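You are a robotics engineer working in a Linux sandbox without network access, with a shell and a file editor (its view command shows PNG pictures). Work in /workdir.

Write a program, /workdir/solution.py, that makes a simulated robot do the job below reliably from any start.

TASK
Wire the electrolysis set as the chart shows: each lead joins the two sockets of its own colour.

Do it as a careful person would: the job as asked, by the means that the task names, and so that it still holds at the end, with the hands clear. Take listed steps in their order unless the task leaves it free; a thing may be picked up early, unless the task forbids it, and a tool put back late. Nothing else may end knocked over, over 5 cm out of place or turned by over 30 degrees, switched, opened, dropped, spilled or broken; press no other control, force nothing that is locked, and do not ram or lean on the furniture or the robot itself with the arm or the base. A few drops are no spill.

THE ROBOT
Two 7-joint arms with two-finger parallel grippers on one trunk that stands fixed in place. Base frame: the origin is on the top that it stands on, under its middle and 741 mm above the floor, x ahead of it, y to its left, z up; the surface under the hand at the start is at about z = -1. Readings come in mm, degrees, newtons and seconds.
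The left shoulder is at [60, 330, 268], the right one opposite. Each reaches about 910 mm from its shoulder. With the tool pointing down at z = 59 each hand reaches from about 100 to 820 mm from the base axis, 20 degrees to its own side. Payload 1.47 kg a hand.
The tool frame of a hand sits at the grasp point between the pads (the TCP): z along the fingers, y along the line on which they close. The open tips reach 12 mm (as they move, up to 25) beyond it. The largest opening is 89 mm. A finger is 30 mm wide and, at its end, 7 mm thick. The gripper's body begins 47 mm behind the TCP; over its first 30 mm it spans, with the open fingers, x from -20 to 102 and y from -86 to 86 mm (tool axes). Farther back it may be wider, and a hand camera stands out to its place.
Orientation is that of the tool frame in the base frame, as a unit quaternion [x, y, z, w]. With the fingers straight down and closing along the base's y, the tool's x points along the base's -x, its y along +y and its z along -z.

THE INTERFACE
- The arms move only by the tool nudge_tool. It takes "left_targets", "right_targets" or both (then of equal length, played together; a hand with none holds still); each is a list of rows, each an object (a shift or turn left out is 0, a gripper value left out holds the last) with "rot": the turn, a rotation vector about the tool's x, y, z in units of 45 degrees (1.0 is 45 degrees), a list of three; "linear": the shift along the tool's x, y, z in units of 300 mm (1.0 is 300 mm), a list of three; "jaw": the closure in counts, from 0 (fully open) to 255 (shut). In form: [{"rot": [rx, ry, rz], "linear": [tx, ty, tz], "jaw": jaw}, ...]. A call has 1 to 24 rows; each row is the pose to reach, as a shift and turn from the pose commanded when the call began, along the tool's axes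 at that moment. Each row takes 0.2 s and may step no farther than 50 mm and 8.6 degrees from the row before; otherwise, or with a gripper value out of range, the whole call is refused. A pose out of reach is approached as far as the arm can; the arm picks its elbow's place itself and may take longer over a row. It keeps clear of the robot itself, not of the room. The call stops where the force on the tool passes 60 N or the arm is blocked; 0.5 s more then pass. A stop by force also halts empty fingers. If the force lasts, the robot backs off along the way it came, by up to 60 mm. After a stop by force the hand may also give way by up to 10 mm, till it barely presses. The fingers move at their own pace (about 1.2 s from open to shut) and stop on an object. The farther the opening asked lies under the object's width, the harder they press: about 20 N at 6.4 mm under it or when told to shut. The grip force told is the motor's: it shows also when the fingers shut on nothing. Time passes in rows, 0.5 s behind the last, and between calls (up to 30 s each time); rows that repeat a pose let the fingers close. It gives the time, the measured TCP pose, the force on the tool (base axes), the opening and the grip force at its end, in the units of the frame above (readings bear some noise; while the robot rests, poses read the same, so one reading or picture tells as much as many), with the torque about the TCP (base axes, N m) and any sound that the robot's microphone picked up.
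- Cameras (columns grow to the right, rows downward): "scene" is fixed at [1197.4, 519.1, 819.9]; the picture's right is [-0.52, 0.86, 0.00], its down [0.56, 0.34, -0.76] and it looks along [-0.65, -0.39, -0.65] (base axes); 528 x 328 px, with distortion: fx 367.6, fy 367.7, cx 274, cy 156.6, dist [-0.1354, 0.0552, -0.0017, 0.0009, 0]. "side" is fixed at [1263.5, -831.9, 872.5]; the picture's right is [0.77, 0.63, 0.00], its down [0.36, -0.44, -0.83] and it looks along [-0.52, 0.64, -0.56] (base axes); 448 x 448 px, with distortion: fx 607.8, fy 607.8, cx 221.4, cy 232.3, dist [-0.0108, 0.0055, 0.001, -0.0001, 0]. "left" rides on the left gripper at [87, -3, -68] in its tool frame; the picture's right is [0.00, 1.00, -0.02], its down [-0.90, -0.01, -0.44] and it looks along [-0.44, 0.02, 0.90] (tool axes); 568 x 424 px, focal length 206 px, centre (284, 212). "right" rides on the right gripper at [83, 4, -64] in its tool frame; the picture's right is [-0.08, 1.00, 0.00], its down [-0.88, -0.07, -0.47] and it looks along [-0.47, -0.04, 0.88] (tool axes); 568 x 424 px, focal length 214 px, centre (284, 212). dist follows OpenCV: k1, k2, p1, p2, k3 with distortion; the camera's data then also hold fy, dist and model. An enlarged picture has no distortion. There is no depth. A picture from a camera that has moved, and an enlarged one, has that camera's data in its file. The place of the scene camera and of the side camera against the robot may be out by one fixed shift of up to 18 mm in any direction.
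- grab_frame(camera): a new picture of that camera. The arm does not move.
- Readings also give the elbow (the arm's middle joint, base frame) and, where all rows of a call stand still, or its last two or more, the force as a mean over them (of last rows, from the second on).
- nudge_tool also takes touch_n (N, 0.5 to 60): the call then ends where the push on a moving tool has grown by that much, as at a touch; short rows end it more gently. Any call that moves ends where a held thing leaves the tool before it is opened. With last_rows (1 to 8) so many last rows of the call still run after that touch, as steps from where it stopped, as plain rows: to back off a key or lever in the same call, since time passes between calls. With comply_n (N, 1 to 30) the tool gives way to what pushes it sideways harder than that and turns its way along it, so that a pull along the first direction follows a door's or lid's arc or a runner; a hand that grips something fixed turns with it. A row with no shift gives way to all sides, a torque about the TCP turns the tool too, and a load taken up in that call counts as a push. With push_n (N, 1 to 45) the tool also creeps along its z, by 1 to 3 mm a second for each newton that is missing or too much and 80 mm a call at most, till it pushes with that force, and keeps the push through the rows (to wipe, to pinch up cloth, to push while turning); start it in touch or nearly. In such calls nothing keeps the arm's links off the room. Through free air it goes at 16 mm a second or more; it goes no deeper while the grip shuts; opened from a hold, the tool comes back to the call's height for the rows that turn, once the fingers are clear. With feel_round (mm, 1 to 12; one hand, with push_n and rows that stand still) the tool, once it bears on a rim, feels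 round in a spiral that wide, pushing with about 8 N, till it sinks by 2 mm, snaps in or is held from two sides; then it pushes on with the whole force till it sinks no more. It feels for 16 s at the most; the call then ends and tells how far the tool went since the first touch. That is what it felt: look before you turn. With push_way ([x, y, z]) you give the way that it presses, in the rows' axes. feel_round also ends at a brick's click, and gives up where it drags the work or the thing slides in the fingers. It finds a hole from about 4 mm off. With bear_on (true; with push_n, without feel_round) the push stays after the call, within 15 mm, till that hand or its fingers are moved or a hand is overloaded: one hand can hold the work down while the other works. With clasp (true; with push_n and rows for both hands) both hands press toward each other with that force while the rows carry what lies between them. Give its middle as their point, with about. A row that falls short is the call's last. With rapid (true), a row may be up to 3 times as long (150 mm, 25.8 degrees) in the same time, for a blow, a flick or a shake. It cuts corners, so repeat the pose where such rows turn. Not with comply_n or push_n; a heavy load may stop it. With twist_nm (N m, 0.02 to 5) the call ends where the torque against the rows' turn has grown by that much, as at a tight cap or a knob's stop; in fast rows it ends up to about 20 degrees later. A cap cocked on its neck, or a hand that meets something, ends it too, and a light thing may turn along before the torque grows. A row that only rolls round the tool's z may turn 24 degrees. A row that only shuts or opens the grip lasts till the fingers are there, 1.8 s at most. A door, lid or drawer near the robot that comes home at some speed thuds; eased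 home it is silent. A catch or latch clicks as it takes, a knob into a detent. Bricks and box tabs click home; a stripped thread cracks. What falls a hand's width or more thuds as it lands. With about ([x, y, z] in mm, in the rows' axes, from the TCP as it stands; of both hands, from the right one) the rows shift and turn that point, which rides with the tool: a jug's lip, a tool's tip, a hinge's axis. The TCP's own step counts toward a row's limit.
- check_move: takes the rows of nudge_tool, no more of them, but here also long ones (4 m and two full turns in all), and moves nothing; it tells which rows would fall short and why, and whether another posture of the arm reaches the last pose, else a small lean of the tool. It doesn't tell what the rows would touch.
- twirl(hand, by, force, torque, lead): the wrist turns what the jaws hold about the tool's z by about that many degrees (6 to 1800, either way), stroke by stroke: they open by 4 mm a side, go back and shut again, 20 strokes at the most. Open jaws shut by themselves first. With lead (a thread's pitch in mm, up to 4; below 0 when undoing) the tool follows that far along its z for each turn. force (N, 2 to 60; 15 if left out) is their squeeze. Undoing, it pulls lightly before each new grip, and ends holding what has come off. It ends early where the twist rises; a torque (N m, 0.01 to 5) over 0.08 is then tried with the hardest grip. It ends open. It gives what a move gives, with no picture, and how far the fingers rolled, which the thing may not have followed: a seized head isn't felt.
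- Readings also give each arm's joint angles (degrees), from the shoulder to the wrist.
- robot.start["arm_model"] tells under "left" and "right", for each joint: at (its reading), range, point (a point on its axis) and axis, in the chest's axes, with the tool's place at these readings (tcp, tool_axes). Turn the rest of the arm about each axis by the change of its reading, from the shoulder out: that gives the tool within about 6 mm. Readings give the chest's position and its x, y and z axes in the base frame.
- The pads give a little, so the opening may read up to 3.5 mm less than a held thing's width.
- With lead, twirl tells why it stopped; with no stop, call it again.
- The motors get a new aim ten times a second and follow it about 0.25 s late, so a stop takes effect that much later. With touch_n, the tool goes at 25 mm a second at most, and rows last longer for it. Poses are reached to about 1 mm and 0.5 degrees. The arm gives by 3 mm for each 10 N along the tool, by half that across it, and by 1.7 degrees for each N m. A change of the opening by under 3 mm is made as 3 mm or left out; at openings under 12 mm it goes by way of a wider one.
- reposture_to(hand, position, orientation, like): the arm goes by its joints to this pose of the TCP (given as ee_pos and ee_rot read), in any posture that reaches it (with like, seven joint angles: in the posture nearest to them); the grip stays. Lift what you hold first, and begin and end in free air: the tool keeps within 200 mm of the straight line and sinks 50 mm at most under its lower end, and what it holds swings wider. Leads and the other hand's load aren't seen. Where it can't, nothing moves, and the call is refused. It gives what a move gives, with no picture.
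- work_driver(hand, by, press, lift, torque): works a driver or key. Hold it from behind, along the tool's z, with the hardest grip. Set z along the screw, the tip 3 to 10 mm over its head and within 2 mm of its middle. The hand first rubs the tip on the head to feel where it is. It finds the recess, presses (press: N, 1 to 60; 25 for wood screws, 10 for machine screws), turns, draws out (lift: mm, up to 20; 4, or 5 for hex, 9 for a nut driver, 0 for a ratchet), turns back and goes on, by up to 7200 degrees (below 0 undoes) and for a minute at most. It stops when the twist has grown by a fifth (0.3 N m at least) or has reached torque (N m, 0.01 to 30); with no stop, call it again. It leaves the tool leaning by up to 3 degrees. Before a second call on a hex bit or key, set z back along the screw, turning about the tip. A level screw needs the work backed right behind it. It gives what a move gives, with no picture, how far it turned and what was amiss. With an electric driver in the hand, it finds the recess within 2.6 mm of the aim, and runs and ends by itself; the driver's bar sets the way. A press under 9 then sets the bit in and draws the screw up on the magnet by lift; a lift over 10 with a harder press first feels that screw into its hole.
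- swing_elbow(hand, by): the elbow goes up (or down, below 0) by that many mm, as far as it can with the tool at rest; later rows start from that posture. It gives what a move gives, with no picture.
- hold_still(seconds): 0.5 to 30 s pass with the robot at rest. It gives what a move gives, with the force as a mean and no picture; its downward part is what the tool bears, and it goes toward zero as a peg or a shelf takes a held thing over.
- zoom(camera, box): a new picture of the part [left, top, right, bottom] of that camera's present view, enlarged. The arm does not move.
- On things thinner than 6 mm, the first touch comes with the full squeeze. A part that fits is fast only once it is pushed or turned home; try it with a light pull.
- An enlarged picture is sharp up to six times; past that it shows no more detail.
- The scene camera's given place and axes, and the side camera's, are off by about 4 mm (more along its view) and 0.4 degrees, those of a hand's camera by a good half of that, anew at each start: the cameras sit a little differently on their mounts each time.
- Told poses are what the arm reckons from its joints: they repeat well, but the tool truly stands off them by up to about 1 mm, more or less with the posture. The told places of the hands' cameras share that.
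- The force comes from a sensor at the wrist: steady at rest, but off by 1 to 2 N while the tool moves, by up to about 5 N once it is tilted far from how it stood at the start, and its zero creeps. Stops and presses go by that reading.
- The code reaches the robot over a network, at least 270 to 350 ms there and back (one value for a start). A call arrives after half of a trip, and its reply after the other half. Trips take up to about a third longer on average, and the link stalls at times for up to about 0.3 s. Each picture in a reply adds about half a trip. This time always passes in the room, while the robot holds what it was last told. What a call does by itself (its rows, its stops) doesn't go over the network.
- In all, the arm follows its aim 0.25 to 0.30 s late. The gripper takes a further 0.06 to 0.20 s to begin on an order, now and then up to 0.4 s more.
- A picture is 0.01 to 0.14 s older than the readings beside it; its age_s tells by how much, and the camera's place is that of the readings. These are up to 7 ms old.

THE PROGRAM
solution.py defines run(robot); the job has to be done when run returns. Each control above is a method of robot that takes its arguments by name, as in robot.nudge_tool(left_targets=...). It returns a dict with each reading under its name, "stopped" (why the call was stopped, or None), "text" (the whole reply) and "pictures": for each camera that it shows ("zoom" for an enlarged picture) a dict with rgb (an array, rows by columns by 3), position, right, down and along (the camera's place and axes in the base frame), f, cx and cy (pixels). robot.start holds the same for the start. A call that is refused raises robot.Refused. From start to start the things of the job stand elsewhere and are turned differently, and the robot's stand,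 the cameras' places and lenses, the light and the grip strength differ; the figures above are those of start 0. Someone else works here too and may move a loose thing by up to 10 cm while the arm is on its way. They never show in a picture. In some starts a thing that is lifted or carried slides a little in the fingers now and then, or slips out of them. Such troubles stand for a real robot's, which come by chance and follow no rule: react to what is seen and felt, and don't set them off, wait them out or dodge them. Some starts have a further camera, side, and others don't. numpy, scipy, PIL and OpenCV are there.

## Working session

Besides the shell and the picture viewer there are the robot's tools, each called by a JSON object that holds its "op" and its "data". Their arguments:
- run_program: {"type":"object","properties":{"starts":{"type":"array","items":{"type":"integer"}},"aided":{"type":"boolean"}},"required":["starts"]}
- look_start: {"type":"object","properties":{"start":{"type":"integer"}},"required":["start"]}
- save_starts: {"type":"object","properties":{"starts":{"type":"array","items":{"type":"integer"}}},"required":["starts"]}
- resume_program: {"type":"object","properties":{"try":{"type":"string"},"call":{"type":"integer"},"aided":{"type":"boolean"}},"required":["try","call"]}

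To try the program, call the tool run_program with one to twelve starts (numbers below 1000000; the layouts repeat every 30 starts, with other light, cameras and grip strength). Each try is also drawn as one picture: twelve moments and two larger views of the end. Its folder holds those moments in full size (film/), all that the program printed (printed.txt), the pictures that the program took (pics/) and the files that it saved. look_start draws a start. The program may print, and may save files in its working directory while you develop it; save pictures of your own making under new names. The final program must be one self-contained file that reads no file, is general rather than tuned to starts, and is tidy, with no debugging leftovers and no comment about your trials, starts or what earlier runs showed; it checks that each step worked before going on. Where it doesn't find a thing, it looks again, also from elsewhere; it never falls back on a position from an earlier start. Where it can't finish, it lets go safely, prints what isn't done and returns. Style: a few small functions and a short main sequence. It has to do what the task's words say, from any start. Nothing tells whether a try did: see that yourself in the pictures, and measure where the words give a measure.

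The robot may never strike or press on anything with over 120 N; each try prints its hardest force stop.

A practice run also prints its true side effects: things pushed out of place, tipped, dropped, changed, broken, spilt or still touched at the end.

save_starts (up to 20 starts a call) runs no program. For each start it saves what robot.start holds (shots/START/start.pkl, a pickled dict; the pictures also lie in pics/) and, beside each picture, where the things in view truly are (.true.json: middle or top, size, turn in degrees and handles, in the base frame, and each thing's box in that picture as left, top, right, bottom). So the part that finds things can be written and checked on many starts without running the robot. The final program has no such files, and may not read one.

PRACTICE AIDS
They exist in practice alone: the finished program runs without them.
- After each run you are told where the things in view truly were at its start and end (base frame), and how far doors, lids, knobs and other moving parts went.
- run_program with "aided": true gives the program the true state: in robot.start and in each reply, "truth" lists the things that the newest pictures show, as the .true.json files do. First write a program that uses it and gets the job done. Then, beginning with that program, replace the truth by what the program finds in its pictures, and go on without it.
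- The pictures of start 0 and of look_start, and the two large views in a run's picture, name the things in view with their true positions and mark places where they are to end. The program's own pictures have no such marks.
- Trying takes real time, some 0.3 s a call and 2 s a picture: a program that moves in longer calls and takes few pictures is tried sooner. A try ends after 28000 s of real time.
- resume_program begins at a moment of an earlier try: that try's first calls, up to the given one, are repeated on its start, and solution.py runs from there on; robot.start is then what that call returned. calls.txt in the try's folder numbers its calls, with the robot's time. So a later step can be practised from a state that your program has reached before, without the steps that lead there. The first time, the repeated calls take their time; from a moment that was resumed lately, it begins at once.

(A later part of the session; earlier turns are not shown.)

```bash
cd /workdir && cat src/d_work.py
```

```text
class Plug:
    """A plug on the table: clutter is what lies in the fingers' way, curl the side that its cable bends to."""

    def __init__(self, bench, lead, score, place, direction):
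        self.place, self.direction = place, direction
        ahead, aside = ((bench.points - place) @ heading(direction + turn) for turn in (0, -90))
        fingers = (np.abs(ahead + 8) < 17) & (np.abs(np.abs(aside) - 15) < 4.5)
        cable = (lead > 0.5) & (apart(bench.points, place) < 220) & (bench.inside > 0)
        around = np.mean(bench.room[apart(bench.points, place) < 45] > 0)
        self.score = score - max(0, 0.5 - around) - 0.2 * (bench.clearance(place, np.inf) < 0)
        self.clutter = np.mean(bench.room[fingers] == 0) + max(0, 0.75 - self.score)
        turn = bend(lead, (place - 22 * heading(direction) - bench.points[0, 0])[:2] / CELL, direction + 180)
        self.curl = np.clip(turn / 90 + 0.6 * np.sign(aside[cable].sum()), -1, 1)


def loose_lead(bench, colour):
    """The map of a lead outside the row of devices, and its plugs there; the surest first."""
    clearance = bench.clearance(bench.points, 85 if colour == "black" else 38)
    lead = bench.lead(colour) * (clearance > 0)
    on_table = ndimage.distance_transform_edt(bench.inside == 0) * CELL < 25
    found = spot_plugs(lead, bench.points, CELL, on_table & (clearance > 6))
    found = [plug for plug in found if all(apart(plug[1], s.at(12)) > 25 for s in bench.pair(colour, True))]
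    plugs = sorted((Plug(bench, lead, *plug) for plug in found[:6]), key=lambda plug: -plug.score)
    count = len(bench.pair(colour, False))
    return lead, [p for rank, p in enumerate(plugs) if p.score > (0.45 if rank < count else plugs[0].score - 0.1)]


def wrist_yaw(hand, place, yaw):
    """The nearest yaw that the wrist can take at this place."""
    middle = np.degrees(np.arctan2(*(place - hand.shoulder)[1::-1])) + 8 * (hand.side - 1)
    return middle + np.clip(wrap(yaw - middle), -160, 160)


def hover(bench, hand, place, yaw, width):
    bench.make_room(hand, place)
    above = pose([*place[:2], bench.table + 125], wrist_yaw(hand, place, yaw))
    clear = pose([*hand.aim[:2], max(above[2], hand.aim[2])], hand.aim[3])
    hand.go(clear, shifted(above, 35 * UP), above, width=width)


def touch_down(hand, place, yaw):
    """Lowers the fingers till they touch and holds them just above that; gives how high above the table it was."""
    station = pose([*place[:2], hand.table + FINGER_END], wrist_yaw(hand, place, yaw))
    above = shifted(station, 60 * UP) if hand.aim[2] > station[2] + 60 else shifted(hand.aim, 15 * UP)
    hand.go(above, shifted(station, 20 * UP))
    hand.move(shifted(station, -6 * UP), step=2.5, touch_n=3)
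    gap = max(hand.pose[2] - station[2], -0.5)
    hand.move(shifted(station, (gap + 1) * UP))
    return gap


def let_go(hand, width):
    hand.grip(width)
    hand.move(shifted(hand.aim, 30 * UP), step=10)


def look_down(hand, place):
    """Close maps of the leads round a place on the table, and their points."""
    points = patch(place, 85, 85, 0.5)
    rgb = hand.look(place, 2.6).sample(points)
    ground = ground_light(rgb, 0.5)
    return {colour: lead_map(rgb, colour, ground) for colour in PIN}, points


def find_grasp(hand, colour, near):
    """Where and at which yaw to grip the plug that lies near this place, and where leads lie round it."""
    leads, points = look_down(hand, near)
    found = spot_plugs(leads[colour], points, 0.5, apart(points, near) < 15)
    if not found:
        raise Trouble(f"the {colour} plug was not in its place")
    log('fine', *found[0])
    _, middle, direction = max(found, key=lambda plug: plug[0] - 0.02 * apart(plug[1], near))
    leads[colour] *= np.abs((points - middle) @ heading(direction + 90)) > 10.5
    return middle - 10.5 * heading(direction), direction + 180, points[np.max(list(leads.values()), 0) > 0.7]


def landings(bench, place, yaw, things):
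    """Distances along yaw from a grasp at which the fingers may come down between these things; the best first."""
    along, aside = (things - place) @ heading(yaw), np.abs((things - place) @ heading(yaw + 90))

    def safe(way):
        beyond = bench.cell(place - 80 * np.sign(way) * heading(yaw))
        return bench.clearance(place + way * heading(yaw)) > 52 and bench.inside.flat[beyond] > 0

    def cost(way):
        pushed_on = (aside < 7) & (along > way) & (along < -15)
        return np.sum((aside < 18.5) & (np.abs(along - way) < 20)) + 5 * np.sum(pushed_on) + abs(way)

    ways = [way for way in range(-52, 57, 4) if abs(way) > 20 and safe(way)]
    sweeps = sorted((min(group, key=cost) for _, group in itertools.groupby(ways, np.sign)), key=cost)
    covered = np.sum((aside < np.where(along < 3, 5, 2)) & (np.abs(along) < 17)) > 35
    return [0] * (not covered) + sweeps


def land(bench, hand, place, yaw, things):
    """Brings the fingers down at a grasp, or else on the bare table before or behind it; gives how far off."""
    for landing in landings(bench, place, yaw, things):
        gap = touch_down(hand, place + landing * heading(yaw), yaw)
        if landing or gap > 2.2: log('NOTE land', landing, round(gap))
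        if gap < (2.2 if landing else 5.5):
            return landing
    raise Trouble("there was no room for the fingers round a plug")


def sweep(hand, colour, place, yaw):
    """Slides the open fingers along the table to a grasp, and follows the plug if that shifts it."""
    for _ in range(3):
        hand.move(pose([*place[:2], hand.aim[2]], hand.aim[3]), step=4, touch_n=6)
        shift = (find_grasp(hand, colour, place - 8 * heading(yaw))[0] - place) @ heading(yaw)
        log('NOTE shift', round(shift))
        if -5 < shift < 1.5:
            return
        place = place + (shift + 2) * heading(yaw)


def pick(bench, hand, colour, plug):
    """Takes a plug by its body, the pin pointing away from the hand's camera. What is in the way is swept aside."""
    hover(bench, hand, plug.place, plug.direction + 180, 22)
    place, yaw, things = find_grasp(hand, colour, plug.place)
    if land(bench, hand, place, yaw, things):
        with contextlib.suppress(Trouble):
            sweep(hand, colour, place, yaw)
    hand.grip(0)
    if hand.width > 15.5:
        hand.grip(22)
        hand.move(shifted(hand.aim, 3.5 * UP))
        hand.grip(0)
    log('pinch', hand.name, hand.pose, 'gap', 0, 'width', hand.width)
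    if not 11.5 < hand.width < 15.5:
        let_go(hand, 34)
        raise Trouble(f"the {colour} plug could not be gripped")


def carry(bench, hand, goal):
    """Lifts what the hand holds and takes it to the goal, giving way if its cable catches on something."""
    bench.make_room(hand, goal)
    start, height = hand.aim.copy(), min(goal[2], hand.table + 110)
    if not hand.move(shifted(start, max(0, height - start[2]) * UP), goal, step=22, touch_n=3):
        back = start - hand.aim
        hand.move(hand.aim + back * 25 / max(25, np.linalg.norm(back[:3])))
        raise Trouble("a lead caught on something or slipped out of the fingers")


def fly_over(bench, hand, socket, waiting, curl):
    """Lifts a free lead clear of the others and lowers it so that its far plug lies ready for the second socket."""
    second = next(s for s in bench.pair(socket.colour, False) if s is not socket)
    overhang, toward = 40 * heading(socket.yaw), np.sign(curl + 0.3 * np.sign(second.place[1] - socket.place[1]))
    allowed = slack(bench, socket.colour) & (apart(bench.points, socket.place) < 275)
    allowed &= apart(bench.points - overhang, hand.shoulder) < HIGH_REACH
    handy = np.any([h.reaches(bench.points + overhang) for h in bench.hands if serves(bench, h, second)], 0)
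    merit = allowed * (3 + 0.3 * handy + np.minimum((bench.points[..., 1] - waiting[1]) * toward, 150) / 300)
    spot = bench.free_spot([], socket.at(140, 230 * toward), 50, merit)
    log('tail', spot[:2].round(), curl)
    carry(bench, hand, hand.within(pose([*hand.aim[:2], hand.table + HANG], hand.aim[3]), HIGH_REACH))
    bench.make_room(hand, min(spot, waiting, key=lambda place: place[1] * hand.side))
    hand.go(hand.within(pose(spot - overhang + HANG * UP, socket.yaw), HIGH_REACH), step=18)
    hand.go(shifted(hand.aim, -60 * UP), waiting, step=18)


def lay_down(bench, hand, spot, yaw):
    """Sets down what the hand holds, at this spot or as far toward it as it gets."""
    try:
        carry(bench, hand, pose(spot + 70 * UP, yaw))
    finally:
        hand.move(pose([*hand.aim[:2], hand.table + FINGER_END + 3], hand.aim[3]), step=8, touch_n=4)
        let_go(hand, 89 if bench.clearance(hand.aim[:3]) > 80 else 34)


def pinned(bench, colour):
    """Whether both ends of a lead run toward the board and are not seen to meet: its bend lies under it."""
    parts = ndimage.label(ndimage.binary_dilation(bench.lead(colour) > 0.5, iterations=3))[0]
    ends = {parts.flat[bench.cell(plug.place)] for plug in loose_lead(bench, colour)[1][:2]
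            if bench.clearance(plug.place - 190 * heading(plug.direction)) < 42}
    return len(ends) == 2


def hold_board(bench, hand, near):
    """Presses the shut fingers against the board's front edge, as close to this place as the hand can work."""
    socket = min(bench.sockets[1:-1], key=lambda s: (not hand.reaches(s.at(60)), apart(s.place, near)))
    station, out = pose([*socket.at(60)[:2], bench.table + FINGER_END + 1.5], socket.yaw), heading(socket.yaw)
    hand.go(shifted(station, 130 * UP), shifted(station, 20 * UP), width=0)
    hand.move(station, step=4, touch_n=3)
    if not hand.move(shifted(hand.aim, -32 * out), step=2, touch_n=4):
        hand.move(shifted(hand.aim, -20 * out), step=5)


def peel(bench, colour, plug, most):
    """Pulls a lead from under the board, first forward and then sideways; True once it is slack."""
    hand = min(bench.hands, key=lambda h: apart(plug.place, h.shoulder))
    holder = bench.other(hand)
    pick(bench, hand, colour, plug)
    start, rest = shifted(hand.aim, 18 * UP), hand.force
    try:
        hold_board(bench, holder, plug.place)
        for step in range(17):
            goal = hand.within(shifted(start, 22 * step * heading((5 + 4 * step) * hand.side)), REACH)
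            hand.move(goal, goal, step=5)
            pull = np.linalg.norm(hand.force - rest)
            log('NOTE', round(pull))
            if step > 4 and pull < 3.5 or pull > most:
                break
        return pull < 3.5 and hand.width > 11.5
    finally:
        holder.move(shifted(holder.pose, 12 * heading(holder.aim[3])), step=8)
        bench.withdraw([holder])
        near = 0.7 * hand.aim[:3] + 0.3 * plug.place
        lay_down(bench, hand, bench.free_spot([hand], near, 25, slack(bench, colour)), hand.aim[3])


def side_views(hand, viewer):
    """Pictures of the held plug at three heights, in its hand's tool frame."""
    views = []
    for lift in (0, 12, 12):
        if lift:
            hand.move(shifted(hand.aim, lift * (UP + 0.4 * heading(hand.aim[3]))))
        views.append(viewer.look(hand.pose[:3] + axes(hand.pose).apply([-15, 0, 15]), 6).in_tool_frame(hand.pose))
        views[-1].eye -= finger_shift(views[-1], hand.width)
    return views


def tip_off(hand, rest):
    """Points the pin down, draws it out from under a cable that hangs on it and comes back over that."""
    out = heading(rest[3])
    tipped = pose(rest[:3] + 25 * out + 24 * UP, rest[3], -55)
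    way_back = shifted(rest, 35 * out + 50 * UP), shifted(rest, 40 * UP), rest
    hand.go(tipped, shifted(tipped, 30 * out + 15 * UP), *way_back)


def inspect(hand, viewer, colour):
    """The held plug's tip in the tool frame and its pitch, as the other hand's camera sees them."""
    rest, aside = hand.aim.copy(), np.array([0, viewer.side, 0])
    spot = rest[:3] + 190 * heading(rest[3] + 90 * viewer.side) + 10 * UP
    while not viewer.reaches(spot + 45 * aside) and apart(spot, rest[:3]) < 400:
        spot += 10 * heading(rest[3] + 90 * viewer.side)
    station = pose(spot, rest[3] + 90 * viewer.side, 20)
    viewer.go(shifted(station, 50 * aside + 90 * UP), station, width=70)
    score, shoulder, pitch, covered = fit_held_plug(side_views(hand, viewer), colour)
    if covered > 1.5 and score > 2.4:
        log('NOTE covered', covered)
        tip_off(hand, rest)
        score, shoulder, pitch, covered = fit_held_plug(side_views(hand, viewer), colour)
    log('held', covered, score, shoulder, pitch)
    if not (score > 2.4 and covered <= 1.5 and -30 < shoulder[0] < -17.8 and shoulder[2] < 22.7 and -14 <= pitch <= 6):
        raise Trouble(f"the {colour} plug sat badly in the fingers")
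    return shoulder - PIN[colour] * heading(pitch)[[0, 2, 1]], max(-pitch, -3)


def back_up(bench, hand, socket):
    """Sets the shut fingers against the back of the socket's device, so that it cannot slide."""
    on_unit, out = 2 <= bench.sockets.index(socket) <= 5, heading(socket.yaw)
    depth = DEVICE_DEPTH * socket.radius / DISC_RADIUS
    station = pose(socket.at(-depth - 21, -6 * hand.side, 14 if on_unit else 5), socket.yaw - 90 * hand.side, -35)
    station[:3] -= axes(station).apply([0, 0, FINGER_END])
    turning = pose(socket.at(20, 250 * hand.side, 190), station[3] + 30 * hand.side)
    hand.go(shifted(hand.aim, [0, 50 * hand.side, 90]), turning, shifted(station, 140 * UP + 25 * out),
            shifted(station, 35 * UP), width=0)
    if not hand.move(station, step=5, touch_n=4):
        log('landed', (hand.pose - station)[2])
        if hand.pose[2] > station[2] + 10:
            raise Trouble("there was no room behind a device")
    if hand.move(shifted(hand.aim, 16 * out), step=1, touch_n=1.8):
        raise Trouble("a device was not in its place")
    log('backed', (hand.pose - station)[:3] @ out, (hand.pose - station)[2], hand.force)


def line_up(hand, socket, tip, pitch, offset):
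    """Brings the pin before the hole; gives the pose in which its tip is at the hole's mouth."""
    mouth, out = pose(socket.at(0, *offset), socket.yaw, pitch), heading(socket.yaw)
    mouth[:3] -= axes(mouth).apply(tip)
    hand.go(shifted(mouth, 12 * out), step=15)
    if hand.width < 11.5:
        raise Trouble("a lead slipped out of the fingers")
    view = hand.look(socket.at(15), 3)
    hole, clarity = spot_hole(view, socket.place, socket.yaw)
    moved = (at_height(view.eye, hole, socket.place[2]) - socket.place) * (clarity > 0.17)
    log('hole', moved[[2, 1, 0]], clarity)
    socket.place, mouth = socket.place + moved, shifted(mouth, moved)
    hand.move(hand.aim + 0.8 * (shifted(mouth, out) - hand.pose), step=5)
    return mouth


def push(hand, holder, socket, mouth, entered=False):
    """Pushes in short steps till the plug snaps in or will not go on; gives the depth that it got to.

    The arms give under load, so the holder's aim is advanced to keep it in its place."""
    out, stand, rest = heading(socket.yaw), holder.pose.copy(), hand.force
    for _ in range(40):
        force, off, given = hand.force - rest, mouth - hand.pose, stand - holder.pose
        depth = (off - given)[:3] @ out
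        log('push', force @ out, depth, off[:3] @ heading(socket.yaw + 90), off[2], force, holder.force, given[0], hand.width, hand.snapped)
        entered, tipping = entered or depth > ENTERED[socket.colour], abs(off[2]) > 4.5
        if hand.snapped or tipping or force @ out > (44 if entered else 11) or depth > PIN[socket.colour] + 2.5:
            break
        aside = 0.6 * off[:3] if force @ out < 1 else 0.15 * force
        goal = shifted(hand.aim, np.clip(aside - aside @ out * out, -1, 1) - (4 if entered else 2.5) * out)
        goal[3:] += 0.7 * off[3:]
        counter = {holder: [holder.aim + 0.85 * given]} if force @ out < 26 else {}
        if not travel({hand: [goal, goal], **counter}, step=2.2):
            break
        holder.read(hand.reply)
    back = (stand - holder.pose)[:3] @ out * out
    travel({h: [shifted(h.pose, back)] for h in (hand, holder)}, step=6)
    log('eased', hand.force - rest, (mouth - hand.pose)[:3] @ heading(socket.yaw + 90), (mouth - hand.pose)[2], holder.force)
    return depth


def enter(hand, holder, socket, tip, pitch):
    """Pushes the pin in till it snaps or holds against a light pull, trying round the aim if it meets the rim."""
    out = heading(socket.yaw)
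    for offset in ((0, 0), (0, -1.4), (0, 1.4), (1.3, 0), (-1.3, 0)):
        mouth = line_up(hand, socket, tip, pitch, offset)
        depth = push(hand, holder, socket, mouth)
        if hand.snapped or not hand.move(shifted(hand.aim, (depth + 5) * out), step=1.5, touch_n=2.5):
            if depth <= ENTERED[socket.colour]:
                push(hand, holder, socket, mouth, entered=True)
            return mouth
        if depth > ENTERED[socket.colour]:
            break
    raise Trouble(f"the {socket.colour} plug did not find its hole")


def grip_anew(hand, mouth, depth):
    """Slides the fingers along a plug that sticks in its socket, to this depth past the mouth pose."""
    out = heading(mouth[3])
    goal = shifted(hand.aim, ((mouth - hand.pose)[:3] @ out - depth) * out + (mouth[2] - hand.aim[2]) * UP)
    hand.grip(20)
    hand.move(goal, step=5, touch_n=5)
    hand.grip(0)


def press_home(hand, holder, socket, mouth):
    """Pushes from behind on a plug that slides in the fingers before it is home."""
    grip_anew(hand, mouth, PIN[socket.colour] - 27)
    log('NOTE boot', hand.width)
    if hand.width > 5:
        push(hand, holder, socket, shifted(hand.pose, (PIN[socket.colour] - 9) * heading(socket.yaw)), entered=True)


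def pull_out(hand, socket, mouth):
    """Takes a plug that will not go home by its body again and pulls lightly; True if it came out."""
    grip_anew(hand, mouth, PIN[socket.colour] - 7)
    log('NOTE pull', hand.width)
    return hand.move(shifted(hand.aim, 40 * heading(socket.yaw)), step=3, touch_n=4) and hand.width > 11.5


def plug_in(bench, hand, socket, curl):
    holder = bench.other(hand)
    waiting = pose(socket.at(100, 0, 45), socket.yaw, 10)
    if bench.pair(socket.colour, True):
        carry(bench, hand, shifted(waiting, 30 * UP))
        hand.go(waiting, step=15)
    else:
        fly_over(bench, hand, socket, waiting, curl)
    try:
        tip, pitch = inspect(hand, holder, socket.colour)
        back_up(bench, holder, socket)
        hand.snapped = False
        mouth = enter(hand, holder, socket, tip, pitch)
        if not hand.snapped:
            press_home(hand, holder, socket, mouth)
        if not hand.snapped and pull_out(hand, socket, mouth):
            raise Trouble(f"the {socket.colour} plug did not go home")
        socket.wired, socket.home = True, hand.snapped
        let_go(hand, 22)
    finally:
        travel({hand: [waiting], holder: [shifted(holder.aim, -5 * heading(socket.yaw))]}, step=25)
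        if not socket.wired:
            bench.withdraw([holder])


def slack(bench, colour, length=300):
    """The places before the board to which a lead can be taken, held this far from its wired end."""
    allowed = (bench.clearance(bench.points, np.inf) > 95) & (bench.inside > 35)
    for socket in bench.pair(colour, True):
        allowed &= apart(bench.points, socket.at(45)) < length - 45
    return allowed


def cable_run(bench, colour, lead, plugs):
    """For each cell, about how much cable lies between it and the lead's other end than the one that is wanted."""
    if plugs:
        return 260 - 1.3 * apart(bench.points, plugs[0].place - 50 * heading(plugs[0].direction))
    for socket in bench.pair(colour, True):
        way = 45 + way_along(ndimage.maximum_filter(lead, 7) > 0.4, apart(bench.points, socket.at(30)) < 20)
        return np.clip(way, apart(bench.points, socket.place), 260)
    return 260 - np.minimum(bench.inside, bench.clearance(bench.points)) / 2


def cable_grasp(bench, colour, lead, plugs):
    """A free stretch of cable near a lead's loose plug: its place, direction and distance from the wired end."""
    cable = (ndimage.gaussian_filter(lead, 1) > 0.35) & (bench.clearance(bench.points) > 60) & (bench.inside > 0)
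    parts = ndimage.label(cable, np.ones((3, 3)))[0]
    sizes = np.bincount(parts.ravel(), (cable & (bench.inside > 20)).ravel())
    cable &= (sizes[parts] >= 0.3 * sizes.max()) & np.any([hand.reaches(bench.points) for hand in bench.hands], 0)
    for plug in plugs:
        cable &= apart(bench.points, plug.place) > 42
    if not cable.any():
        raise Trouble(f"the {colour} lead was not found")
    others = (bench.room == 0) & (ndimage.maximum_filter(lead, 5) < 0.3)
    merit = -ndimage.uniform_filter(800.0 * (bench.room == 0) + 2000 * others, int(40 / CELL))
    way = cable_run(bench, colour, lead, plugs)
    best = np.where(cable, merit + 2 * way, -np.inf).argmax()
    place = bench.points.reshape(-1, 3)[best]
    near = bench.points[cable & (apart(bench.points, place) < 18)]
    direction = np.linalg.svd(near - near.mean(0))[2][0]
    return place, np.degrees(np.arctan(direction[1] / (direction[0] + 1e-9))), way.flat[best]


def pinch_cable(bench, hand, colour, place, yaw):
    hover(bench, hand, place, yaw, 26)
    leads, points = look_down(hand, place)
    place = points.reshape(-1, 3)[np.argmax(ndimage.gaussian_filter(leads[colour], 3) - apart(points, place) / 35)]
    touch_down(hand, place, yaw)
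    hand.grip(0)
    log('pinch', hand.name, hand.pose, 'gap', 0, 'width', hand.width)
    if hand.width < 1:
        let_go(hand, 34)
        raise Trouble(f"the {colour} cable could not be gripped")


def draw_out(bench, colour, lead, plugs):
    """Draws a lead into the open by its cable, where no plug of it can be taken. A hanging end is hoisted first."""
    place, yaw, length = cable_grasp(bench, colour, lead, plugs)
    anchors, way = [socket.at(80) for socket in bench.pair(colour, True)], apart(bench.points, place)
    hand = min(bench.hands, key=lambda h: (not h.reaches(place), apart(np.mean([place, *anchors], 0), h.shoulder)))
    hanging = not plugs and bench.inside.flat[bench.cell(place)] < 90
    merit = (np.minimum(way, 200) + 2 * bench.inside) / 100 if hanging else way > 80
    spot = bench.free_spot([hand], place, 75, slack(bench, colour, length - 15) * merit)
    log('DRAW', colour, hand.name, place, yaw, length, spot, hanging)
    pinch_cable(bench, hand, colour, place, yaw)
    if hanging:
        hand.move(pose([*anchors, spot][0] + (length - 70) * UP, hand.aim[3]), step=22, touch_n=3)
    lay_down(bench, hand, spot, hand.aim[3])


def serves(bench, hand, socket):
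    """Whether this hand can push a plug into the socket while the other one holds the device."""
    return (bench.sockets.index(socket) - 3.5) * hand.side > -2 and hand.reaches(socket.at(143, -25 * hand.side))


def choose(bench, plugs, sockets):
    """The best (plug, hand, socket), or None."""
    def cost(option):
        plug, hand, socket = option
        way = apart(plug.place, socket.place) / 500 - (plug.place[1] + socket.place[1]) * hand.side / 1000
        onward = sum(np.sign(other.place[1] - socket.place[1]) for other in sockets)
        return 3 * (not serves(bench, hand, socket)) + 5 * plug.clutter + way - 0.6 * onward * plug.curl

    options = [(plug, hand, socket) for plug, hand, socket in itertools.product(plugs, bench.hands, sockets)
               if hand.reaches(plug.place - [10, 0, 0]) and bench.clearance(plug.place) > 50]
    return min(options, key=cost, default=None)


def advance(bench, colour, missed):
    """One step of work on a lead: a plug goes into a socket, or to where the right hand for that reaches it."""
    lead, plugs = loose_lead(bench, colour)
    for p in plugs: log('plug', colour, p.score, p.place, p.direction, 'clutter', p.clutter)
    untried = [plug for plug in plugs if all(apart(plug.place, place) > 20 for place in missed)]
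    choice = choose(bench, untried, bench.pair(colour, False))
    if choice is None or len(missed) > 2:
        missed.clear()
        return draw_out(bench, colour, lead, plugs)
    plug, hand, socket = choice
    direct = serves(bench, hand, socket)
    log('PLAN', colour, hand.name, bench.sockets.index(socket), plug.place, direct)
    if direct:
        bench.measure(hand, socket)
    missed.append(plug.place)
    pick(bench, hand, colour, plug)
    try:
        if direct:
            plug_in(bench, hand, socket, plug.curl)
    finally:
        if 2 < hand.width < 17:
            hands = [hand] if direct else bench.hands
            lay_down(bench, hand, bench.free_spot(hands, socket.at(130), 40, slack(bench, colour)), socket.yaw)
    missed.clear()


def attempt(step, *things):
    """Whether a step worked out."""
    try:
        return step(*things) in (None, True)
    except Trouble as trouble:
        log('TROUBLE', trouble)
        print("Setback:", trouble)
        return False


def get_ready(bench):
    """Calibrates the hands and finds the sockets, from other places if need be."""
    travel({hand: [pose([480, 300 * hand.side, 300], hand.aim[3])] for hand in bench.hands})
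    for dx, dy in LOOKOUTS:
        if attempt(bench.survey, (dx, dy)) and attempt(bench.calibrate, np.array([600, 3 * dy, 0])):
            if any(attempt(bench.find_sockets, x) for x in (590, 630, 555)):
                return
    raise Trouble("the table or the sockets were not found")


def release(bench, colour):
    """Frees a lead that the board stands on, by its outer and its inner plug in turn."""
    for end, most in zip((max, min, max, min), (23, 28, 34, 40)):
        plugs = loose_lead(bench, colour)[1][:2]
        if plugs: log('PLAN', colour, 'free', 9, end(plugs, key=lambda plug: plug.place[0]).place, True)
        free = plugs and attempt(peel, bench, colour, end(plugs, key=lambda plug: plug.place[0]), most)
        bench.survey()
        attempt(bench.find_sockets, 590)
        if free:
            return


def wire(bench, colour):
    """Works on a lead till both its plugs are in; after a mishap the table is looked at from elsewhere."""
    missed, mishaps = [], 0
    for _ in range(STEPS):
        if DB['t'] > 1600: return
        if not bench.pair(colour, False):
            return
        worked = attempt(bench.survey, LOOKOUTS[mishaps % len(LOOKOUTS)]) and attempt(advance, bench, colour, missed)
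        mishaps = 0 if worked else mishaps + 1
        if not all(socket.home for socket in bench.pair(colour, True)):
            attempt(review, bench)


def plugged(bench, socket):
    """From 0 to 1: how much of a plug's back end the survey's pictures show before this socket."""
    points = grid(socket.place, heading(socket.yaw), heading(socket.yaw + 90), np.arange(22, 34), np.arange(-17, 18))
    seen = [lead_map(view.sample(points), socket.colour, 0.8 * np.median(view.rgb)).mean(0) for view in bench.views]
    return ndimage.uniform_filter1d(seen, 4).max()


def review(bench):
    """Marks a socket as not wired where none of several surveys shows its plug."""
    doubted = [socket for socket in bench.sockets if socket.wired]
    for lookout in LOOKOUTS:
        bench.survey(lookout)
        log('NOTE plugged', *[round(float(plugged(bench, s)), 1) for s in bench.sockets])
        doubted = [socket for socket in doubted if plugged(bench, socket) < 0.5]
        if not doubted:
            return
    for socket in doubted:
        socket.wired = socket.home = False


def run(robot):
    bench = Bench(robot)
    try:
        get_ready(bench)
        for colour in PIN:
            if pinned(bench, colour):
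                release(bench, colour)
        for _ in range(2):
            if not all(socket.wired for socket in bench.sockets):
                for colour in PIN:
                    wire(bench, colour)
                review(bench)
    except (Trouble, robot.Refused) as trouble:
        print("Stopped:", trouble)
        bench.withdraw(bench.hands)
    undone = [colour for colour in PIN if sum(socket.home for socket in bench.pair(colour, True)) < 2]
    print("Not plugged home at both ends: " + ", ".join(undone) if undone else "All four leads are plugged in.")
```

```bash
cd /workdir && d=$(ls -d runs/034_start67*) && ls $d $d/film | head -60; tail -90 $d/printed.txt | cut -c1-230
```

```text
runs/034_start67:
calls.txt
film
film.png
joints.txt
log.txt
pics
printed.txt
solution.py
views.pkl

runs/034_start67/film:
00_0s.png
01_38s.png
02_78s.png
03_149s.png
04_220s.png
05_309s.png
06_436s.png
07_611s.png
08_796s.png
09_987s.png
10_1158s.png
11_1293s.png
Setback: a lead caught on something or slipped out of the fingers
Setback: a lead caught on something or slipped out of the fingers
Setback: the yellow cable could not be gripped
Setback: a lead caught on something or slipped out of the fingers
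Setback: the yellow cable could not be gripped
Setback: a lead caught on something or slipped out of the fingers
Setback: the yellow cable could not be gripped
Setback: the yellow cable could not be gripped
Setback: the yellow cable could not be gripped
Setback: the yellow cable could not be gripped
Setback: a lead caught on something or slipped out of the fingers
Setback: the yellow plug could not be gripped
Setback: the yellow plug could not be gripped
Not plugged home at both ends: yellow
```

```bash
cd /workdir && cat src/a_core.py src/c_bench.py; cat src/debug.py
```

```text
"""Wires the electrolysis set: each lead is plugged into the two sockets of its own colour.

The hand cameras find the sockets and plugs. One hand takes a plug, the other looks at how it sits in the fingers
and then holds the device from behind while the plug is pushed in till it snaps. Units: mm, degrees, newtons.
"""
import contextlib
import itertools

import cv2
import numpy as np
from scipy import ndimage
from scipy.optimize import least_squares
from scipy.spatial.transform import Rotation

UP = np.array([0.0, 0.0, 1.0])
PAD_FRONT, PAD_END = 14.2, 11.2
FINGER_END, OPEN_FINGER_END, SCREWS = 25.2, 12.6, 2.6
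DISC_RADIUS, SOCKET_HEIGHT, DEVICE_DEPTH = 11.0, 41.5, 94.0
CELL = 1.25
REACH, HIGH_REACH, HANG = 700.0, 625.0, 345.0
POSTURE = [10, -7, 0, 112, 0, 66, 10]
LOOKOUTS = [(0, 0), (0, 70), (-30, -70)]
STEPS = 10
PIN = {"black": 10.0, "red": 14.0, "blue": 14.0, "yellow": 30.0}
ENTERED = {"black": 3.5, "red": 6.0, "blue": 6.0, "yellow": 10.0}
PIN_RADIUS = {"black": 2.5, "red": 1.5, "blue": 1.5, "yellow": 2.9}


class Trouble(Exception):
    """A step did not work out."""


def wrap(degrees):
    return (degrees + 180.0) % 360.0 - 180.0


def heading(degrees):
    """Level unit vector at this angle from the base's x."""
    return np.array([np.cos(np.radians(degrees)), np.sin(np.radians(degrees)), 0.0])


def apart(places, other):
    """Distance seen from above."""
    return np.linalg.norm((places - other)[..., :2], axis=-1)


def at_height(eye, place, height):
    """The point at this height on the line of sight to a place."""
    return eye + (place - eye) * (height - eye[2]) / (place[2] - eye[2])


def pose(place, yaw, pitch=0.0, roll=0.0):
    """Tool pose. At zero angles the fingers point down and the hand's camera is on the +x side."""
    return np.array([*place, yaw, pitch, roll], float)


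def shifted(p, by):
    return p + [*by, 0, 0, 0]


def axes(p):
    return Rotation.from_euler("ZYX", [p[3], p[4], p[5] + 180.0], degrees=True)


class Picture:
    """A hand camera's picture with its place (eye) and axes (columns: right, down, along)."""

    def __init__(self, data, cast=1.0):
        self.rgb = (np.asarray(data["rgb"]) / cast).astype(np.float32)
        self.f, self.centre = data["f"], np.array([data["cx"], data["cy"]])
        self.size = np.array(self.rgb.shape[1::-1])
        self.eye = np.array(data["position"], float)
        self.frame = np.array([data["right"], data["down"], data["along"]]).T

    def project(self, points):
        seen = (np.asarray(points) - self.eye) @ self.frame
        return self.centre + self.f * seen[..., :2] / np.maximum(seen[..., 2:], 1.0)

    def sample(self, points, image=None):
        """The image's values at a grid of points in space; NaN outside the picture."""
        at = (self.project(points) - 0.5).astype(np.float32)
        return cv2.remap(self.rgb if image is None else image, at, None, cv2.INTER_LINEAR, borderValue=[np.nan] * 3)

    def in_tool_frame(self, p):
        inward = axes(p).inv()
        self.eye, self.frame = inward.apply(self.eye - p[:3]), inward.as_matrix() @ self.frame
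        return self


class Hand:
    """One arm with its gripper and camera; aim is the pose that it was last told."""

    def __init__(self, robot, name):
        self.robot, self.name, self.snapped = robot, name, False
        self.side = 1 if name == "left" else -1
        self.shoulder = np.array([60.0, 330.0 * self.side, 268.0])
        self.aim = pose([0, 0, 0], self.side * robot.start[name + "_joint angles"][6])
        self.read(robot.start)
        self.aim = self.pose.copy()
        self.lens = robot.start["pictures"].get(name) or robot.grab_frame(camera=name)["pictures"][name]
        mount = Picture(self.lens).in_tool_frame(self.pose)
        self.eye, self.frame = mount.eye, mount.frame
        self.eye_error, self.cast, self.table = np.zeros(3), np.ones(3), None

    def read(self, reply):
        self.reply = reply
        yaw, pitch, roll = Rotation.from_quat(reply[self.name + "_ee_rot"]).as_euler("ZYX", degrees=True)
        self.pose = pose(reply[self.name + "_ee_pos"], self.aim[3] + wrap(yaw - self.aim[3]), pitch, wrap(roll - 180))
        self.force = np.array(reply[self.name + "_force"], float)
        self.width, self.joints = reply[self.name + "_grip_width"], reply[self.name + "_joint angles"]
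        self.snapped |= "snap" in reply["text"].partition("heard")[2]

    def path(self, stations, step):
        """Poses, one for each row, on straight lines through the stations."""
        poses, last = [], self.aim
        for station in stations:
            way = station - last
            count = int(np.ceil(max(1, np.linalg.norm(way[:3]) / step, np.linalg.norm(way[3:]) / 8)))
            poses += [last + way * k / count for k in range(1, count + 1)]
            last = station
        return poses

    def rows(self, poses, width):
        inward = axes(self.aim).inv()
        jaw = {} if width is None else {"jaw": int(round(255 * (1 - width / 89.0)))}
        return [{"linear": (inward.apply(p[:3] - self.aim[:3]) / 300).tolist(),
                 "rot": ((inward * axes(p)).as_rotvec(degrees=True) / 45).tolist(), **jaw} for p in poses]

    def arrive(self, reply, aim):
        self.aim = aim.copy()
        self.read(reply)
        if reply["stopped"] or f"{self.name} hand out of reach" in reply["text"]:
            self.aim = self.pose.copy()

    def move(self, *stations, **options):
        return travel({self: stations}, **options)

    def go(self, *stations, **options):
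        """A move through free air, which has to get to its end."""
        self.move(*stations, **options)
        if np.abs(self.pose - stations[-1]).max() > 12:
            raise Trouble(f"the {self.name} hand did not get to its place")
        self.aim = (self.aim + self.pose) / 2

    def grip(self, width):
        self.move(self.aim, self.aim, width=width)

    def straighten(self):
        """Undoes the twist that the upper arm gathers from move to move; the tool stays in its place."""
        if abs(self.joints[2]) > 14:
            goal = {"position": self.aim[:3].tolist(), "orientation": axes(self.aim).as_quat().tolist()}
            with contextlib.suppress(self.robot.Refused):
                self.arrive(self.robot.reposture_to(hand=self.name, like=POSTURE, **goal), self.aim)

    def look(self, at, times):
        """An enlarged picture of the part of the view round a point."""
        turn, view = axes(self.pose), Picture(self.lens)
        view.eye, view.frame = self.pose[:3] + turn.apply(self.eye), turn.as_matrix() @ self.frame
        half = view.size / times / 2
        middle = np.clip(view.project(at), half, view.size - half)
        box = [int(round(v)) for v in (*(middle - half), *(middle + half))]
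        view = Picture(self.robot.zoom(camera=self.name, box=box)["pictures"]["zoom"], self.cast)
        view.eye += turn.apply(self.eye_error)
        return view

    def reaches(self, places):
        return apart(places, self.shoulder) < REACH

    def within(self, p, reach):
        """The pose, drawn toward the shoulder if it lies farther from it than this."""
        outward = (p[:3] - self.shoulder) * [1, 1, 0]
        return shifted(p, outward * min(0, reach / np.linalg.norm(outward) - 1))


def travel(routes, step=45.0, width=None, **options):
    """Takes each hand through its stations, all at the same time; False if that was stopped."""
    paths = {hand: hand.path(stations, step) for hand, stations in routes.items()}
    length = max(map(len, paths.values()), default=0)
    for first in range(0, length, 20):
        parts = {hand: (path + path[-1:] * (length - len(path)))[first:first + 20] for hand, path in paths.items()}
        rows = {hand.name + "_targets": hand.rows(part, width) for hand, part in parts.items()}
        reply = next(iter(routes)).robot.nudge_tool(**rows, **options)
        for hand, part in parts.items():
            hand.arrive(reply, part[-1])
        if reply["stopped"]:
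            return False
    return True


class Socket:
    def __init__(self, colour, place, yaw):
        self.colour, self.place, self.yaw = colour, place, yaw
        self.radius, self.wired, self.home = DISC_RADIUS, False, False

    def at(self, out=0.0, left=0.0, up=0.0):
        return self.place + out * heading(self.yaw) + left * heading(self.yaw + 90) + up * UP


def best_two(rated):
    chosen = []
    for score, place in sorted(rated, key=lambda item: -item[0]):
        if score > 0.1 and all(apart(place, other) > 50 for other in chosen):
            chosen.append(place)
    if len(chosen) < 2:
        raise Trouble("not all sockets were found")
    return chosen[:2]


class Bench:
    """The two hands and what they know of the table."""

    def __init__(self, robot):
        self.hands = [Hand(robot, "left"), Hand(robot, "right")]
        self.table, self.sockets = -5.0, []

    def other(self, hand):
        return self.hands[hand is self.hands[0]]

    def pair(self, colour, wired):
        """Those of a colour's sockets that are wired, or those that are not."""
        return [socket for socket in self.sockets if socket.colour == colour and socket.wired == wired]

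    def withdraw(self, hands, shift=(0, 0)):
        """Lifts the hands and takes them to where they overlook the table."""
        goals = {h: [pose([535 + shift[0], 260 * h.side - 30 + shift[1], 310], 0, -8)] for h in hands}
        travel({h: [h.within(shifted(h.aim, (190 - h.aim[2]) * UP), REACH - 25)] for h in hands if h.aim[2] < 180})
        if travel(goals, width=89):
            for hand in hands:
                hand.straighten()

    def make_room(self, hand, place):
        """Takes the idle hand out of the way of this one."""
        idle = self.other(hand)
        lack = 290 - (idle.aim[1] - place[1]) * idle.side
        if lack > 0:
            idle.move(shifted(idle.aim, [0, (lack + 20) * idle.side, 0]))

    def survey(self, shift=(0, 0)):
        """Maps the table from above with both hands' cameras."""
        self.withdraw(self.hands, shift)
        if min(hand.pose[2] for hand in self.hands) < 290:
            raise Trouble("a hand did not get to where it overlooks the table")
        self.points = patch(np.array([590, -20, self.table + 7]), 230, 640, CELL)
        self.views, maps = [], []
        for hand in self.hands:
            self.views.append(hand.look(hand.pose[:3] + [165, 0, -310], 1.3))
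            seen = self.views[-1].sample(self.points)
            cast = np.nanmedian(seen / (seen.mean(-1, keepdims=True) + 0.1), (0, 1))
            hand.cast = hand.cast * cast
            maps.append(seen / cast / np.nanmedian(seen) * 160)
        left = np.isnan(maps[1]) | (np.isfinite(maps[0]) & (self.points[..., 1:2] > shift[1] - 30))
        self.map = np.nan_to_num(np.where(left, *maps))
        smooth = cv2.medianBlur(self.map.astype(np.float32), 3)
        bare = (smooth.min(-1) > 85) & (smooth.min(-1) > 0.85 * smooth.max(-1))
        self.room = inner_distance(bare)
        self.inside = inner_distance(hull(self.room > 15)) + 15 * hull(self.room > 15)

    def lead(self, colour):
        return lead_map(self.map, colour, ground_light(self.map, CELL))

    def cell(self, place):
        """The flat index of the map's cell at a place."""
        return apart(self.points, place).argmin()

    def clearance(self, places, ends=38):
        """How far places lie outside the row of devices, seen from above."""
        first, last = self.sockets[0].place, self.sockets[-1].place
        along = (last - first) / np.linalg.norm(last - first)
        beyond = np.abs((places - (first + last) / 2) @ along) - apart(last, first) / 2 - ends
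        return np.maximum((places - first) @ np.cross(along, UP), beyond)

    def free_spot(self, hands, near, room, allowed=True):
        """A bare place on the table that these hands reach."""
        merit = np.minimum(self.room, room) - 0.1 * apart(self.points, near) + 200 * allowed
        merit += sum(1000 * hand.reaches(self.points + [25, 0, 0]) for hand in hands)
        return np.array([*self.points.reshape(-1, 3)[merit.argmax(), :2], self.table])

    def calibrate(self, near):
        """Finds each camera's true place from the pads, and the table's height by touch."""
        for hand in self.hands:
            spot, yaw = self.free_spot([hand], near, 100), 70 * hand.side
            self.make_room(hand, spot)
            hand.go(pose(spot + 170 * UP, yaw), pose(spot + 35 * UP, yaw), width=89)
            view = hand.look(hand.pose[:3] - 12 * UP, 2).in_tool_frame(hand.pose)
            error = eye_from_pads(view, hand.width) - view.eye
            if np.linalg.norm(error) > 15:
                raise Trouble("the pads were not seen clearly")
            hand.eye_error = hand.eye_error + error
            if hand.move(pose(spot - 10 * UP, yaw), step=3, touch_n=3):
                raise Trouble("the table was not felt")
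            self.table = hand.table = hand.pose[2] - OPEN_FINGER_END
            log('calibrated', error, self.table)
            self.withdraw([hand])

    def find_sockets(self, x):
        """The two sockets of each colour, seen from this far ahead. They lie in one row."""
        seen = {colour: [] for colour in PIN}
        for ys in ((280, -90), (90, -280)):
            travel({hand: [pose([x, y, self.table + 200], 0, 12)] for hand, y in zip(self.hands, ys)})
            for hand, y in zip(self.hands, ys):
                near = np.array([465, y, self.table + SOCKET_HEIGHT])
                view = hand.look(near, 2)
                for colour in PIN:
                    seen[colour] += spot_sockets(view, colour, near, 0, 130, 190)
        row = np.array(best_two(seen["yellow"]) + best_two(seen["blue"]))
        line, sockets = np.polyfit(row[:, 1], row[:, 0], 1), []
        for colour in PIN:
            rated = [(score - 0.005 * abs(p[0] - np.polyval(line, p[1])), p) for score, p in seen[colour]]
            sockets += [Socket(colour, p, -np.degrees(np.arctan(line[0]))) for p in best_two(rated)]
        self.sockets = sorted(sockets, key=lambda socket: socket.place[1])
        log('sockets', *[f'{s.colour[:3]}{s.place[:2].round()}' for s in self.sockets])

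    def measure(self, hand, socket):
        """Measures a socket closely from two sides. Its size tells its height more surely than the two views do."""
        views, places = [], []
        self.make_room(hand, socket.place)
        way_in = [pose(socket.at(70, 50 * hand.side, 130), socket.yaw, 15)]
        for left in (50 * hand.side, -50 * hand.side):
            hand.go(*way_in, pose(socket.at(60, left, 50), socket.yaw, 18), width=0)
            way_in = []
            views.append(hand.look(socket.place, 3.5))
            found = spot_sockets(views[-1], socket.colour, socket.place, socket.yaw, 30, 30)
            if not found or found[0][0] < 0.12:
                self.seek(hand, socket)
                raise Trouble(f"a {socket.colour} socket was not in its place")
            places.append(found[0][1])
        place, socket.yaw, socket.radius = fit_socket(views, places, socket.yaw)
        rise = np.clip(0.85 * (hand.table + SOCKET_HEIGHT * socket.radius / DISC_RADIUS - place[2]), -3, 3)
        socket.place = at_height((views[0].eye + views[1].eye) / 2, place, place[2] + rise)
        log('socket', socket.place, socket.yaw, socket.radius, 0, found[0][0], rise)

    def seek(self, hand, socket):
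        """Looks from farther off for a socket that has moved."""
        hand.move(pose(socket.at(110, 0, 160), socket.yaw, 12))
        others = np.array([s.place for s in self.sockets if s is not socket])
        found = spot_sockets(hand.look(socket.place, 1.8), socket.colour, socket.place, socket.yaw, 110, 110)
        rated = [(score - 0.001 * apart(p, socket.place), p) for score, p in found if apart(others, p).min() > 30]
        if rated:
            socket.place = max(rated, key=lambda item: item[0])[1]

import pickle, builtins
np.set_printoptions(precision=1, suppress=True, linewidth=200)
DB = dict(views=[], truth=[], t=0)
def log(*a):
    with open('log.txt', 'a') as f: builtins.print('%5.0f' % DB['t'], *[round(float(v), 2) if isinstance(v, (float, np.floating)) else v for v in a], file=f)
_look, _arrive = Hand.look, Hand.arrive
def look(self, at, times):
    import sys
    v = _look(self, at, times); tag = sys._getframe(1).f_code.co_name
    d = dict(tag=tag, hand=self.name, f=v.f, cx=v.centre[0], cy=v.centre[1], eye=v.eye.copy(), frame=v.frame.copy(), at=np.array(at), pose=self.pose.copy(), width=self.width, cast=self.cast, t=DB['t'],
             poses={h.name: h.pose.copy() for h in DB['hands']}, truth=DB['truth'], png=cv2.imencode('.png', (v.rgb * self.cast).round().astype(np.uint8))[1])
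    with open('views.pkl', 'ab') as f: pickle.dump(d, f)
    DB['n'] = DB.get('n', -1) + 1
    log('view', DB['n'], tag, self.name)
    return v
def arrive(self, reply, aim):
    _arrive(self, reply, aim); DB['t'] = reply['time_s']; DB['truth'] = reply.get('truth', DB['truth'])
    text = reply['text']; st = reply['stopped'] or ''
    if 'heard' in text and 'snap' not in text: log('  >>', text[text.index('heard'):][:40])
    if st and ('changed' not in st or self.pose[2] > 52 and 1 < self.width < 20 and self.pose[0] > 520): log('  >>', self.name, self.pose.round(), ('left the tool' if 'left the tool' in st else 'touch' if 'changed' in st else st[20:90]))
    if f"{self.name} hand out of reach" in text: log('  >>', self.pose.round(), 'aim', aim.round(), text[text.index(f"{self.name} hand out of reach"):][:130].split('\n')[0])
_init = Hand.__init__
def init(self, *a):
    _init(self, *a); DB.setdefault('hands', []).append(self)
Hand.look, Hand.arrive, Hand.__init__ = look, arrive, init
_read = Hand.read
def read(self, reply):
    _read(self, reply); self.q, self.el = np.array(reply[self.name + '_joint angles']), np.array(reply[self.name + '_elbow'])
    with open('joints.txt', 'a') as f: builtins.print(self.side, reply['time_s'], *self.pose.round(1), *self.q, *self.el, *self.force, self.width, file=f)
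Hand.read = read
DB['snap'] = lambda hand: hand.robot.zoom(camera='scene', box=[120, 60, 400, 270])
```

```bash
cd /workdir && awk '$1>=1150' runs/034_start67/log.txt | grep -v " view " | cut -c1-200; grep -n "socket" runs/034_start67/log.txt | cut -c1-200
```

```text
 1150 pinch right [ 540.8 -215.6   21.2  -83.7   -0.3   -0.2] gap 0 width 0.0
 1153 TROUBLE the yellow plug could not be gripped
 1158 plug yellow 0.78 [ 532.5 -153.8    2. ] 80.0 clutter 0.23
 1158 DRAW yellow right [ 536.2 -202.5    2. ] 7.84 243.83 [617.5 -21.2  -5. ] False
 1169 pinch right [ 535.1 -198.8   26.7    7.5   -0.4   -0.1] gap 0 width 2.9
 1192 plug yellow 0.65 [580.  -22.5   2. ] 170.0 clutter 0.14
 1192 PLAN yellow right 0 [580.  -22.5   2. ] True
 1199 socket [ 433.2 -279.5   37.9] -0.34 11.43 0 0.49 1.09
 1203 fine 0.89 [577.  -23.5   2. ] 168.0
 1212 pinch right [587.3 -26.1  21.4 -12.3  -0.1   0.1] gap 0 width 13.4
 1235 held 0.0 3.56 [-22.5   0.   20. ] 0
 1250 backed 7.63 -0.36 [-1.3 -1.2  0.1]
 1252 hole [ 0.  -0.5  0.2] 0.25
 1254 push 0.0 -2.97 -0.29 -0.38 [0. 0. 0.] [-1.3 -1.2  0.1] 0.0 13.4 False
 1255 push 0.2 -0.47 -0.17 0.32 [0.2 0.3 0.2] [-0.5 -0.9 -0.1] 0.0 13.4 False
 1257 push 0.3 1.43 -0.16 0.22 [0.3 0.3 0. ] [-0.5 -0.9  0.1] 0.0 13.4 False
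 1258 push -0.0 4.43 -0.24 0.02 [ 0.   0.6 -0.1] [-0.5 -0.8  0.1] 0.0 13.4 False
 1260 push 0.79 7.23 -0.13 0.82 [ 0.8  1.  -0.7] [-0.4 -0.8  0. ] 0.1 13.4 False
 1261 push 0.99 9.23 0.19 0.32 [ 1.   2.1 -2.7] [-0.5 -0.8  0. ] 0.1 13.4 False
 1262 push 1.29 11.63 0.3 0.52 [ 1.3  1.  -3.5] [-0.4 -0.8  0.1] 0.1 13.4 False
 1264 push 3.8 13.73 -0.09 0.12 [ 3.8 -0.7 -2.5] [-0.7 -0.8  0. ] 0.1 13.4 False
 1265 push 3.0 18.53 0.44 0.52 [ 3.  -0.4 -1.6] [-1.1 -0.8  0.2] 0.2 13.4 False
 1267 push 5.6 20.93 0.06 0.42 [ 5.6  0.6 -3.7] [-1.4 -0.7  0.2] 0.3 13.4 False
 1268 push 8.1 22.24 -0.23 0.12 [ 8.1  0.2 -3.5] [-3.8 -0.4  0.5] 1.1 13.4 False
 1270 push 7.5 26.74 -0.0 0.42 [ 7.5  0.2 -3. ] [-4.3 -1.5 -0.9] 1.8 13.4 False
 1271 push 8.8 29.14 -0.39 0.62 [ 8.8  0.7 -1.6] [-6.  -1.2 -0.3] 1.9 13.4 False
 1273 push 11.3 32.03 0.03 0.32 [11.3  0.1 -3.7] [-8.1 -1.7 -0.1] 2.0 13.4 True
 1274 eased [-2.7  0.   1.1] -0.07 0.62 [-4.   0.7  1.3]
 1285 NOTE plugged 0.0 1.0 1.0 1.0 1.0 1.0 1.0 1.0
 1288 NOTE plugged 0.0 1.0 1.0 1.0 1.0 1.0 1.0 1.0
 1292 NOTE plugged 0.0 1.0 1.0 1.0 1.0 1.0 1.0 1.0
7:   42 view 4 find_sockets left
8:   42 view 5 find_sockets right
9:   49 view 6 find_sockets left
10:   49 view 7 find_sockets right
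11:   49 sockets yel[ 431. -280.] bla[ 432. -173.] bla[432. -81.] yel[433. -33.] red[434.  14.] blu[436.  62.] blu[436. 155.] red[437. 261.]
19:   67 socket [435.1 -80.9  37.7] -0.9 11.43 0 0.82 0.2
46:  160 socket [ 434.6 -173.3   37.8] -0.56 11.39 0 0.88 0.63
73:  236 socket [438.6 260.2  37.4] -0.84 11.37 0 0.46 0.42
102:  329 socket [435.6  13.8  37.6] -1.34 11.42 0 0.44 0.43
129:  409 socket [435.5  60.6  37.8] -0.67 11.35 0 0.35 0.04
156:  506 socket [437.1 154.2  37.5] -0.88 11.39 0 0.28 0.56
184:  584 socket [434.2 -33.7  37.9] -0.45 11.38 0 0.37 0.27
231:  742 socket [ 432.9 -279.7   37.8] -0.21 11.37 0 0.49 0.49
245:  792 socket [ 433.1 -279.6   37.8] -0.38 11.37 0 0.5 0.62
263:  846 socket [ 432.7 -279.7   37.9] -0.18 11.39 0 0.5 0.58
282:  903 socket [ 433.1 -279.8   37.8] -0.39 11.37 0 0.5 0.59
331: 1056 socket [ 432.8 -279.6   37.8] -0.38 11.38 0 0.5 0.58
345: 1099 socket [ 432.7 -279.5   37.8] -0.44 11.37 0 0.49 0.43
357: 1128 socket [ 432.9 -279.8   37.8] -0.2 11.38 0 0.5 0.66
377: 1199 socket [ 433.2 -279.5   37.9] -0.34 11.43 0 0.49 1.09
```

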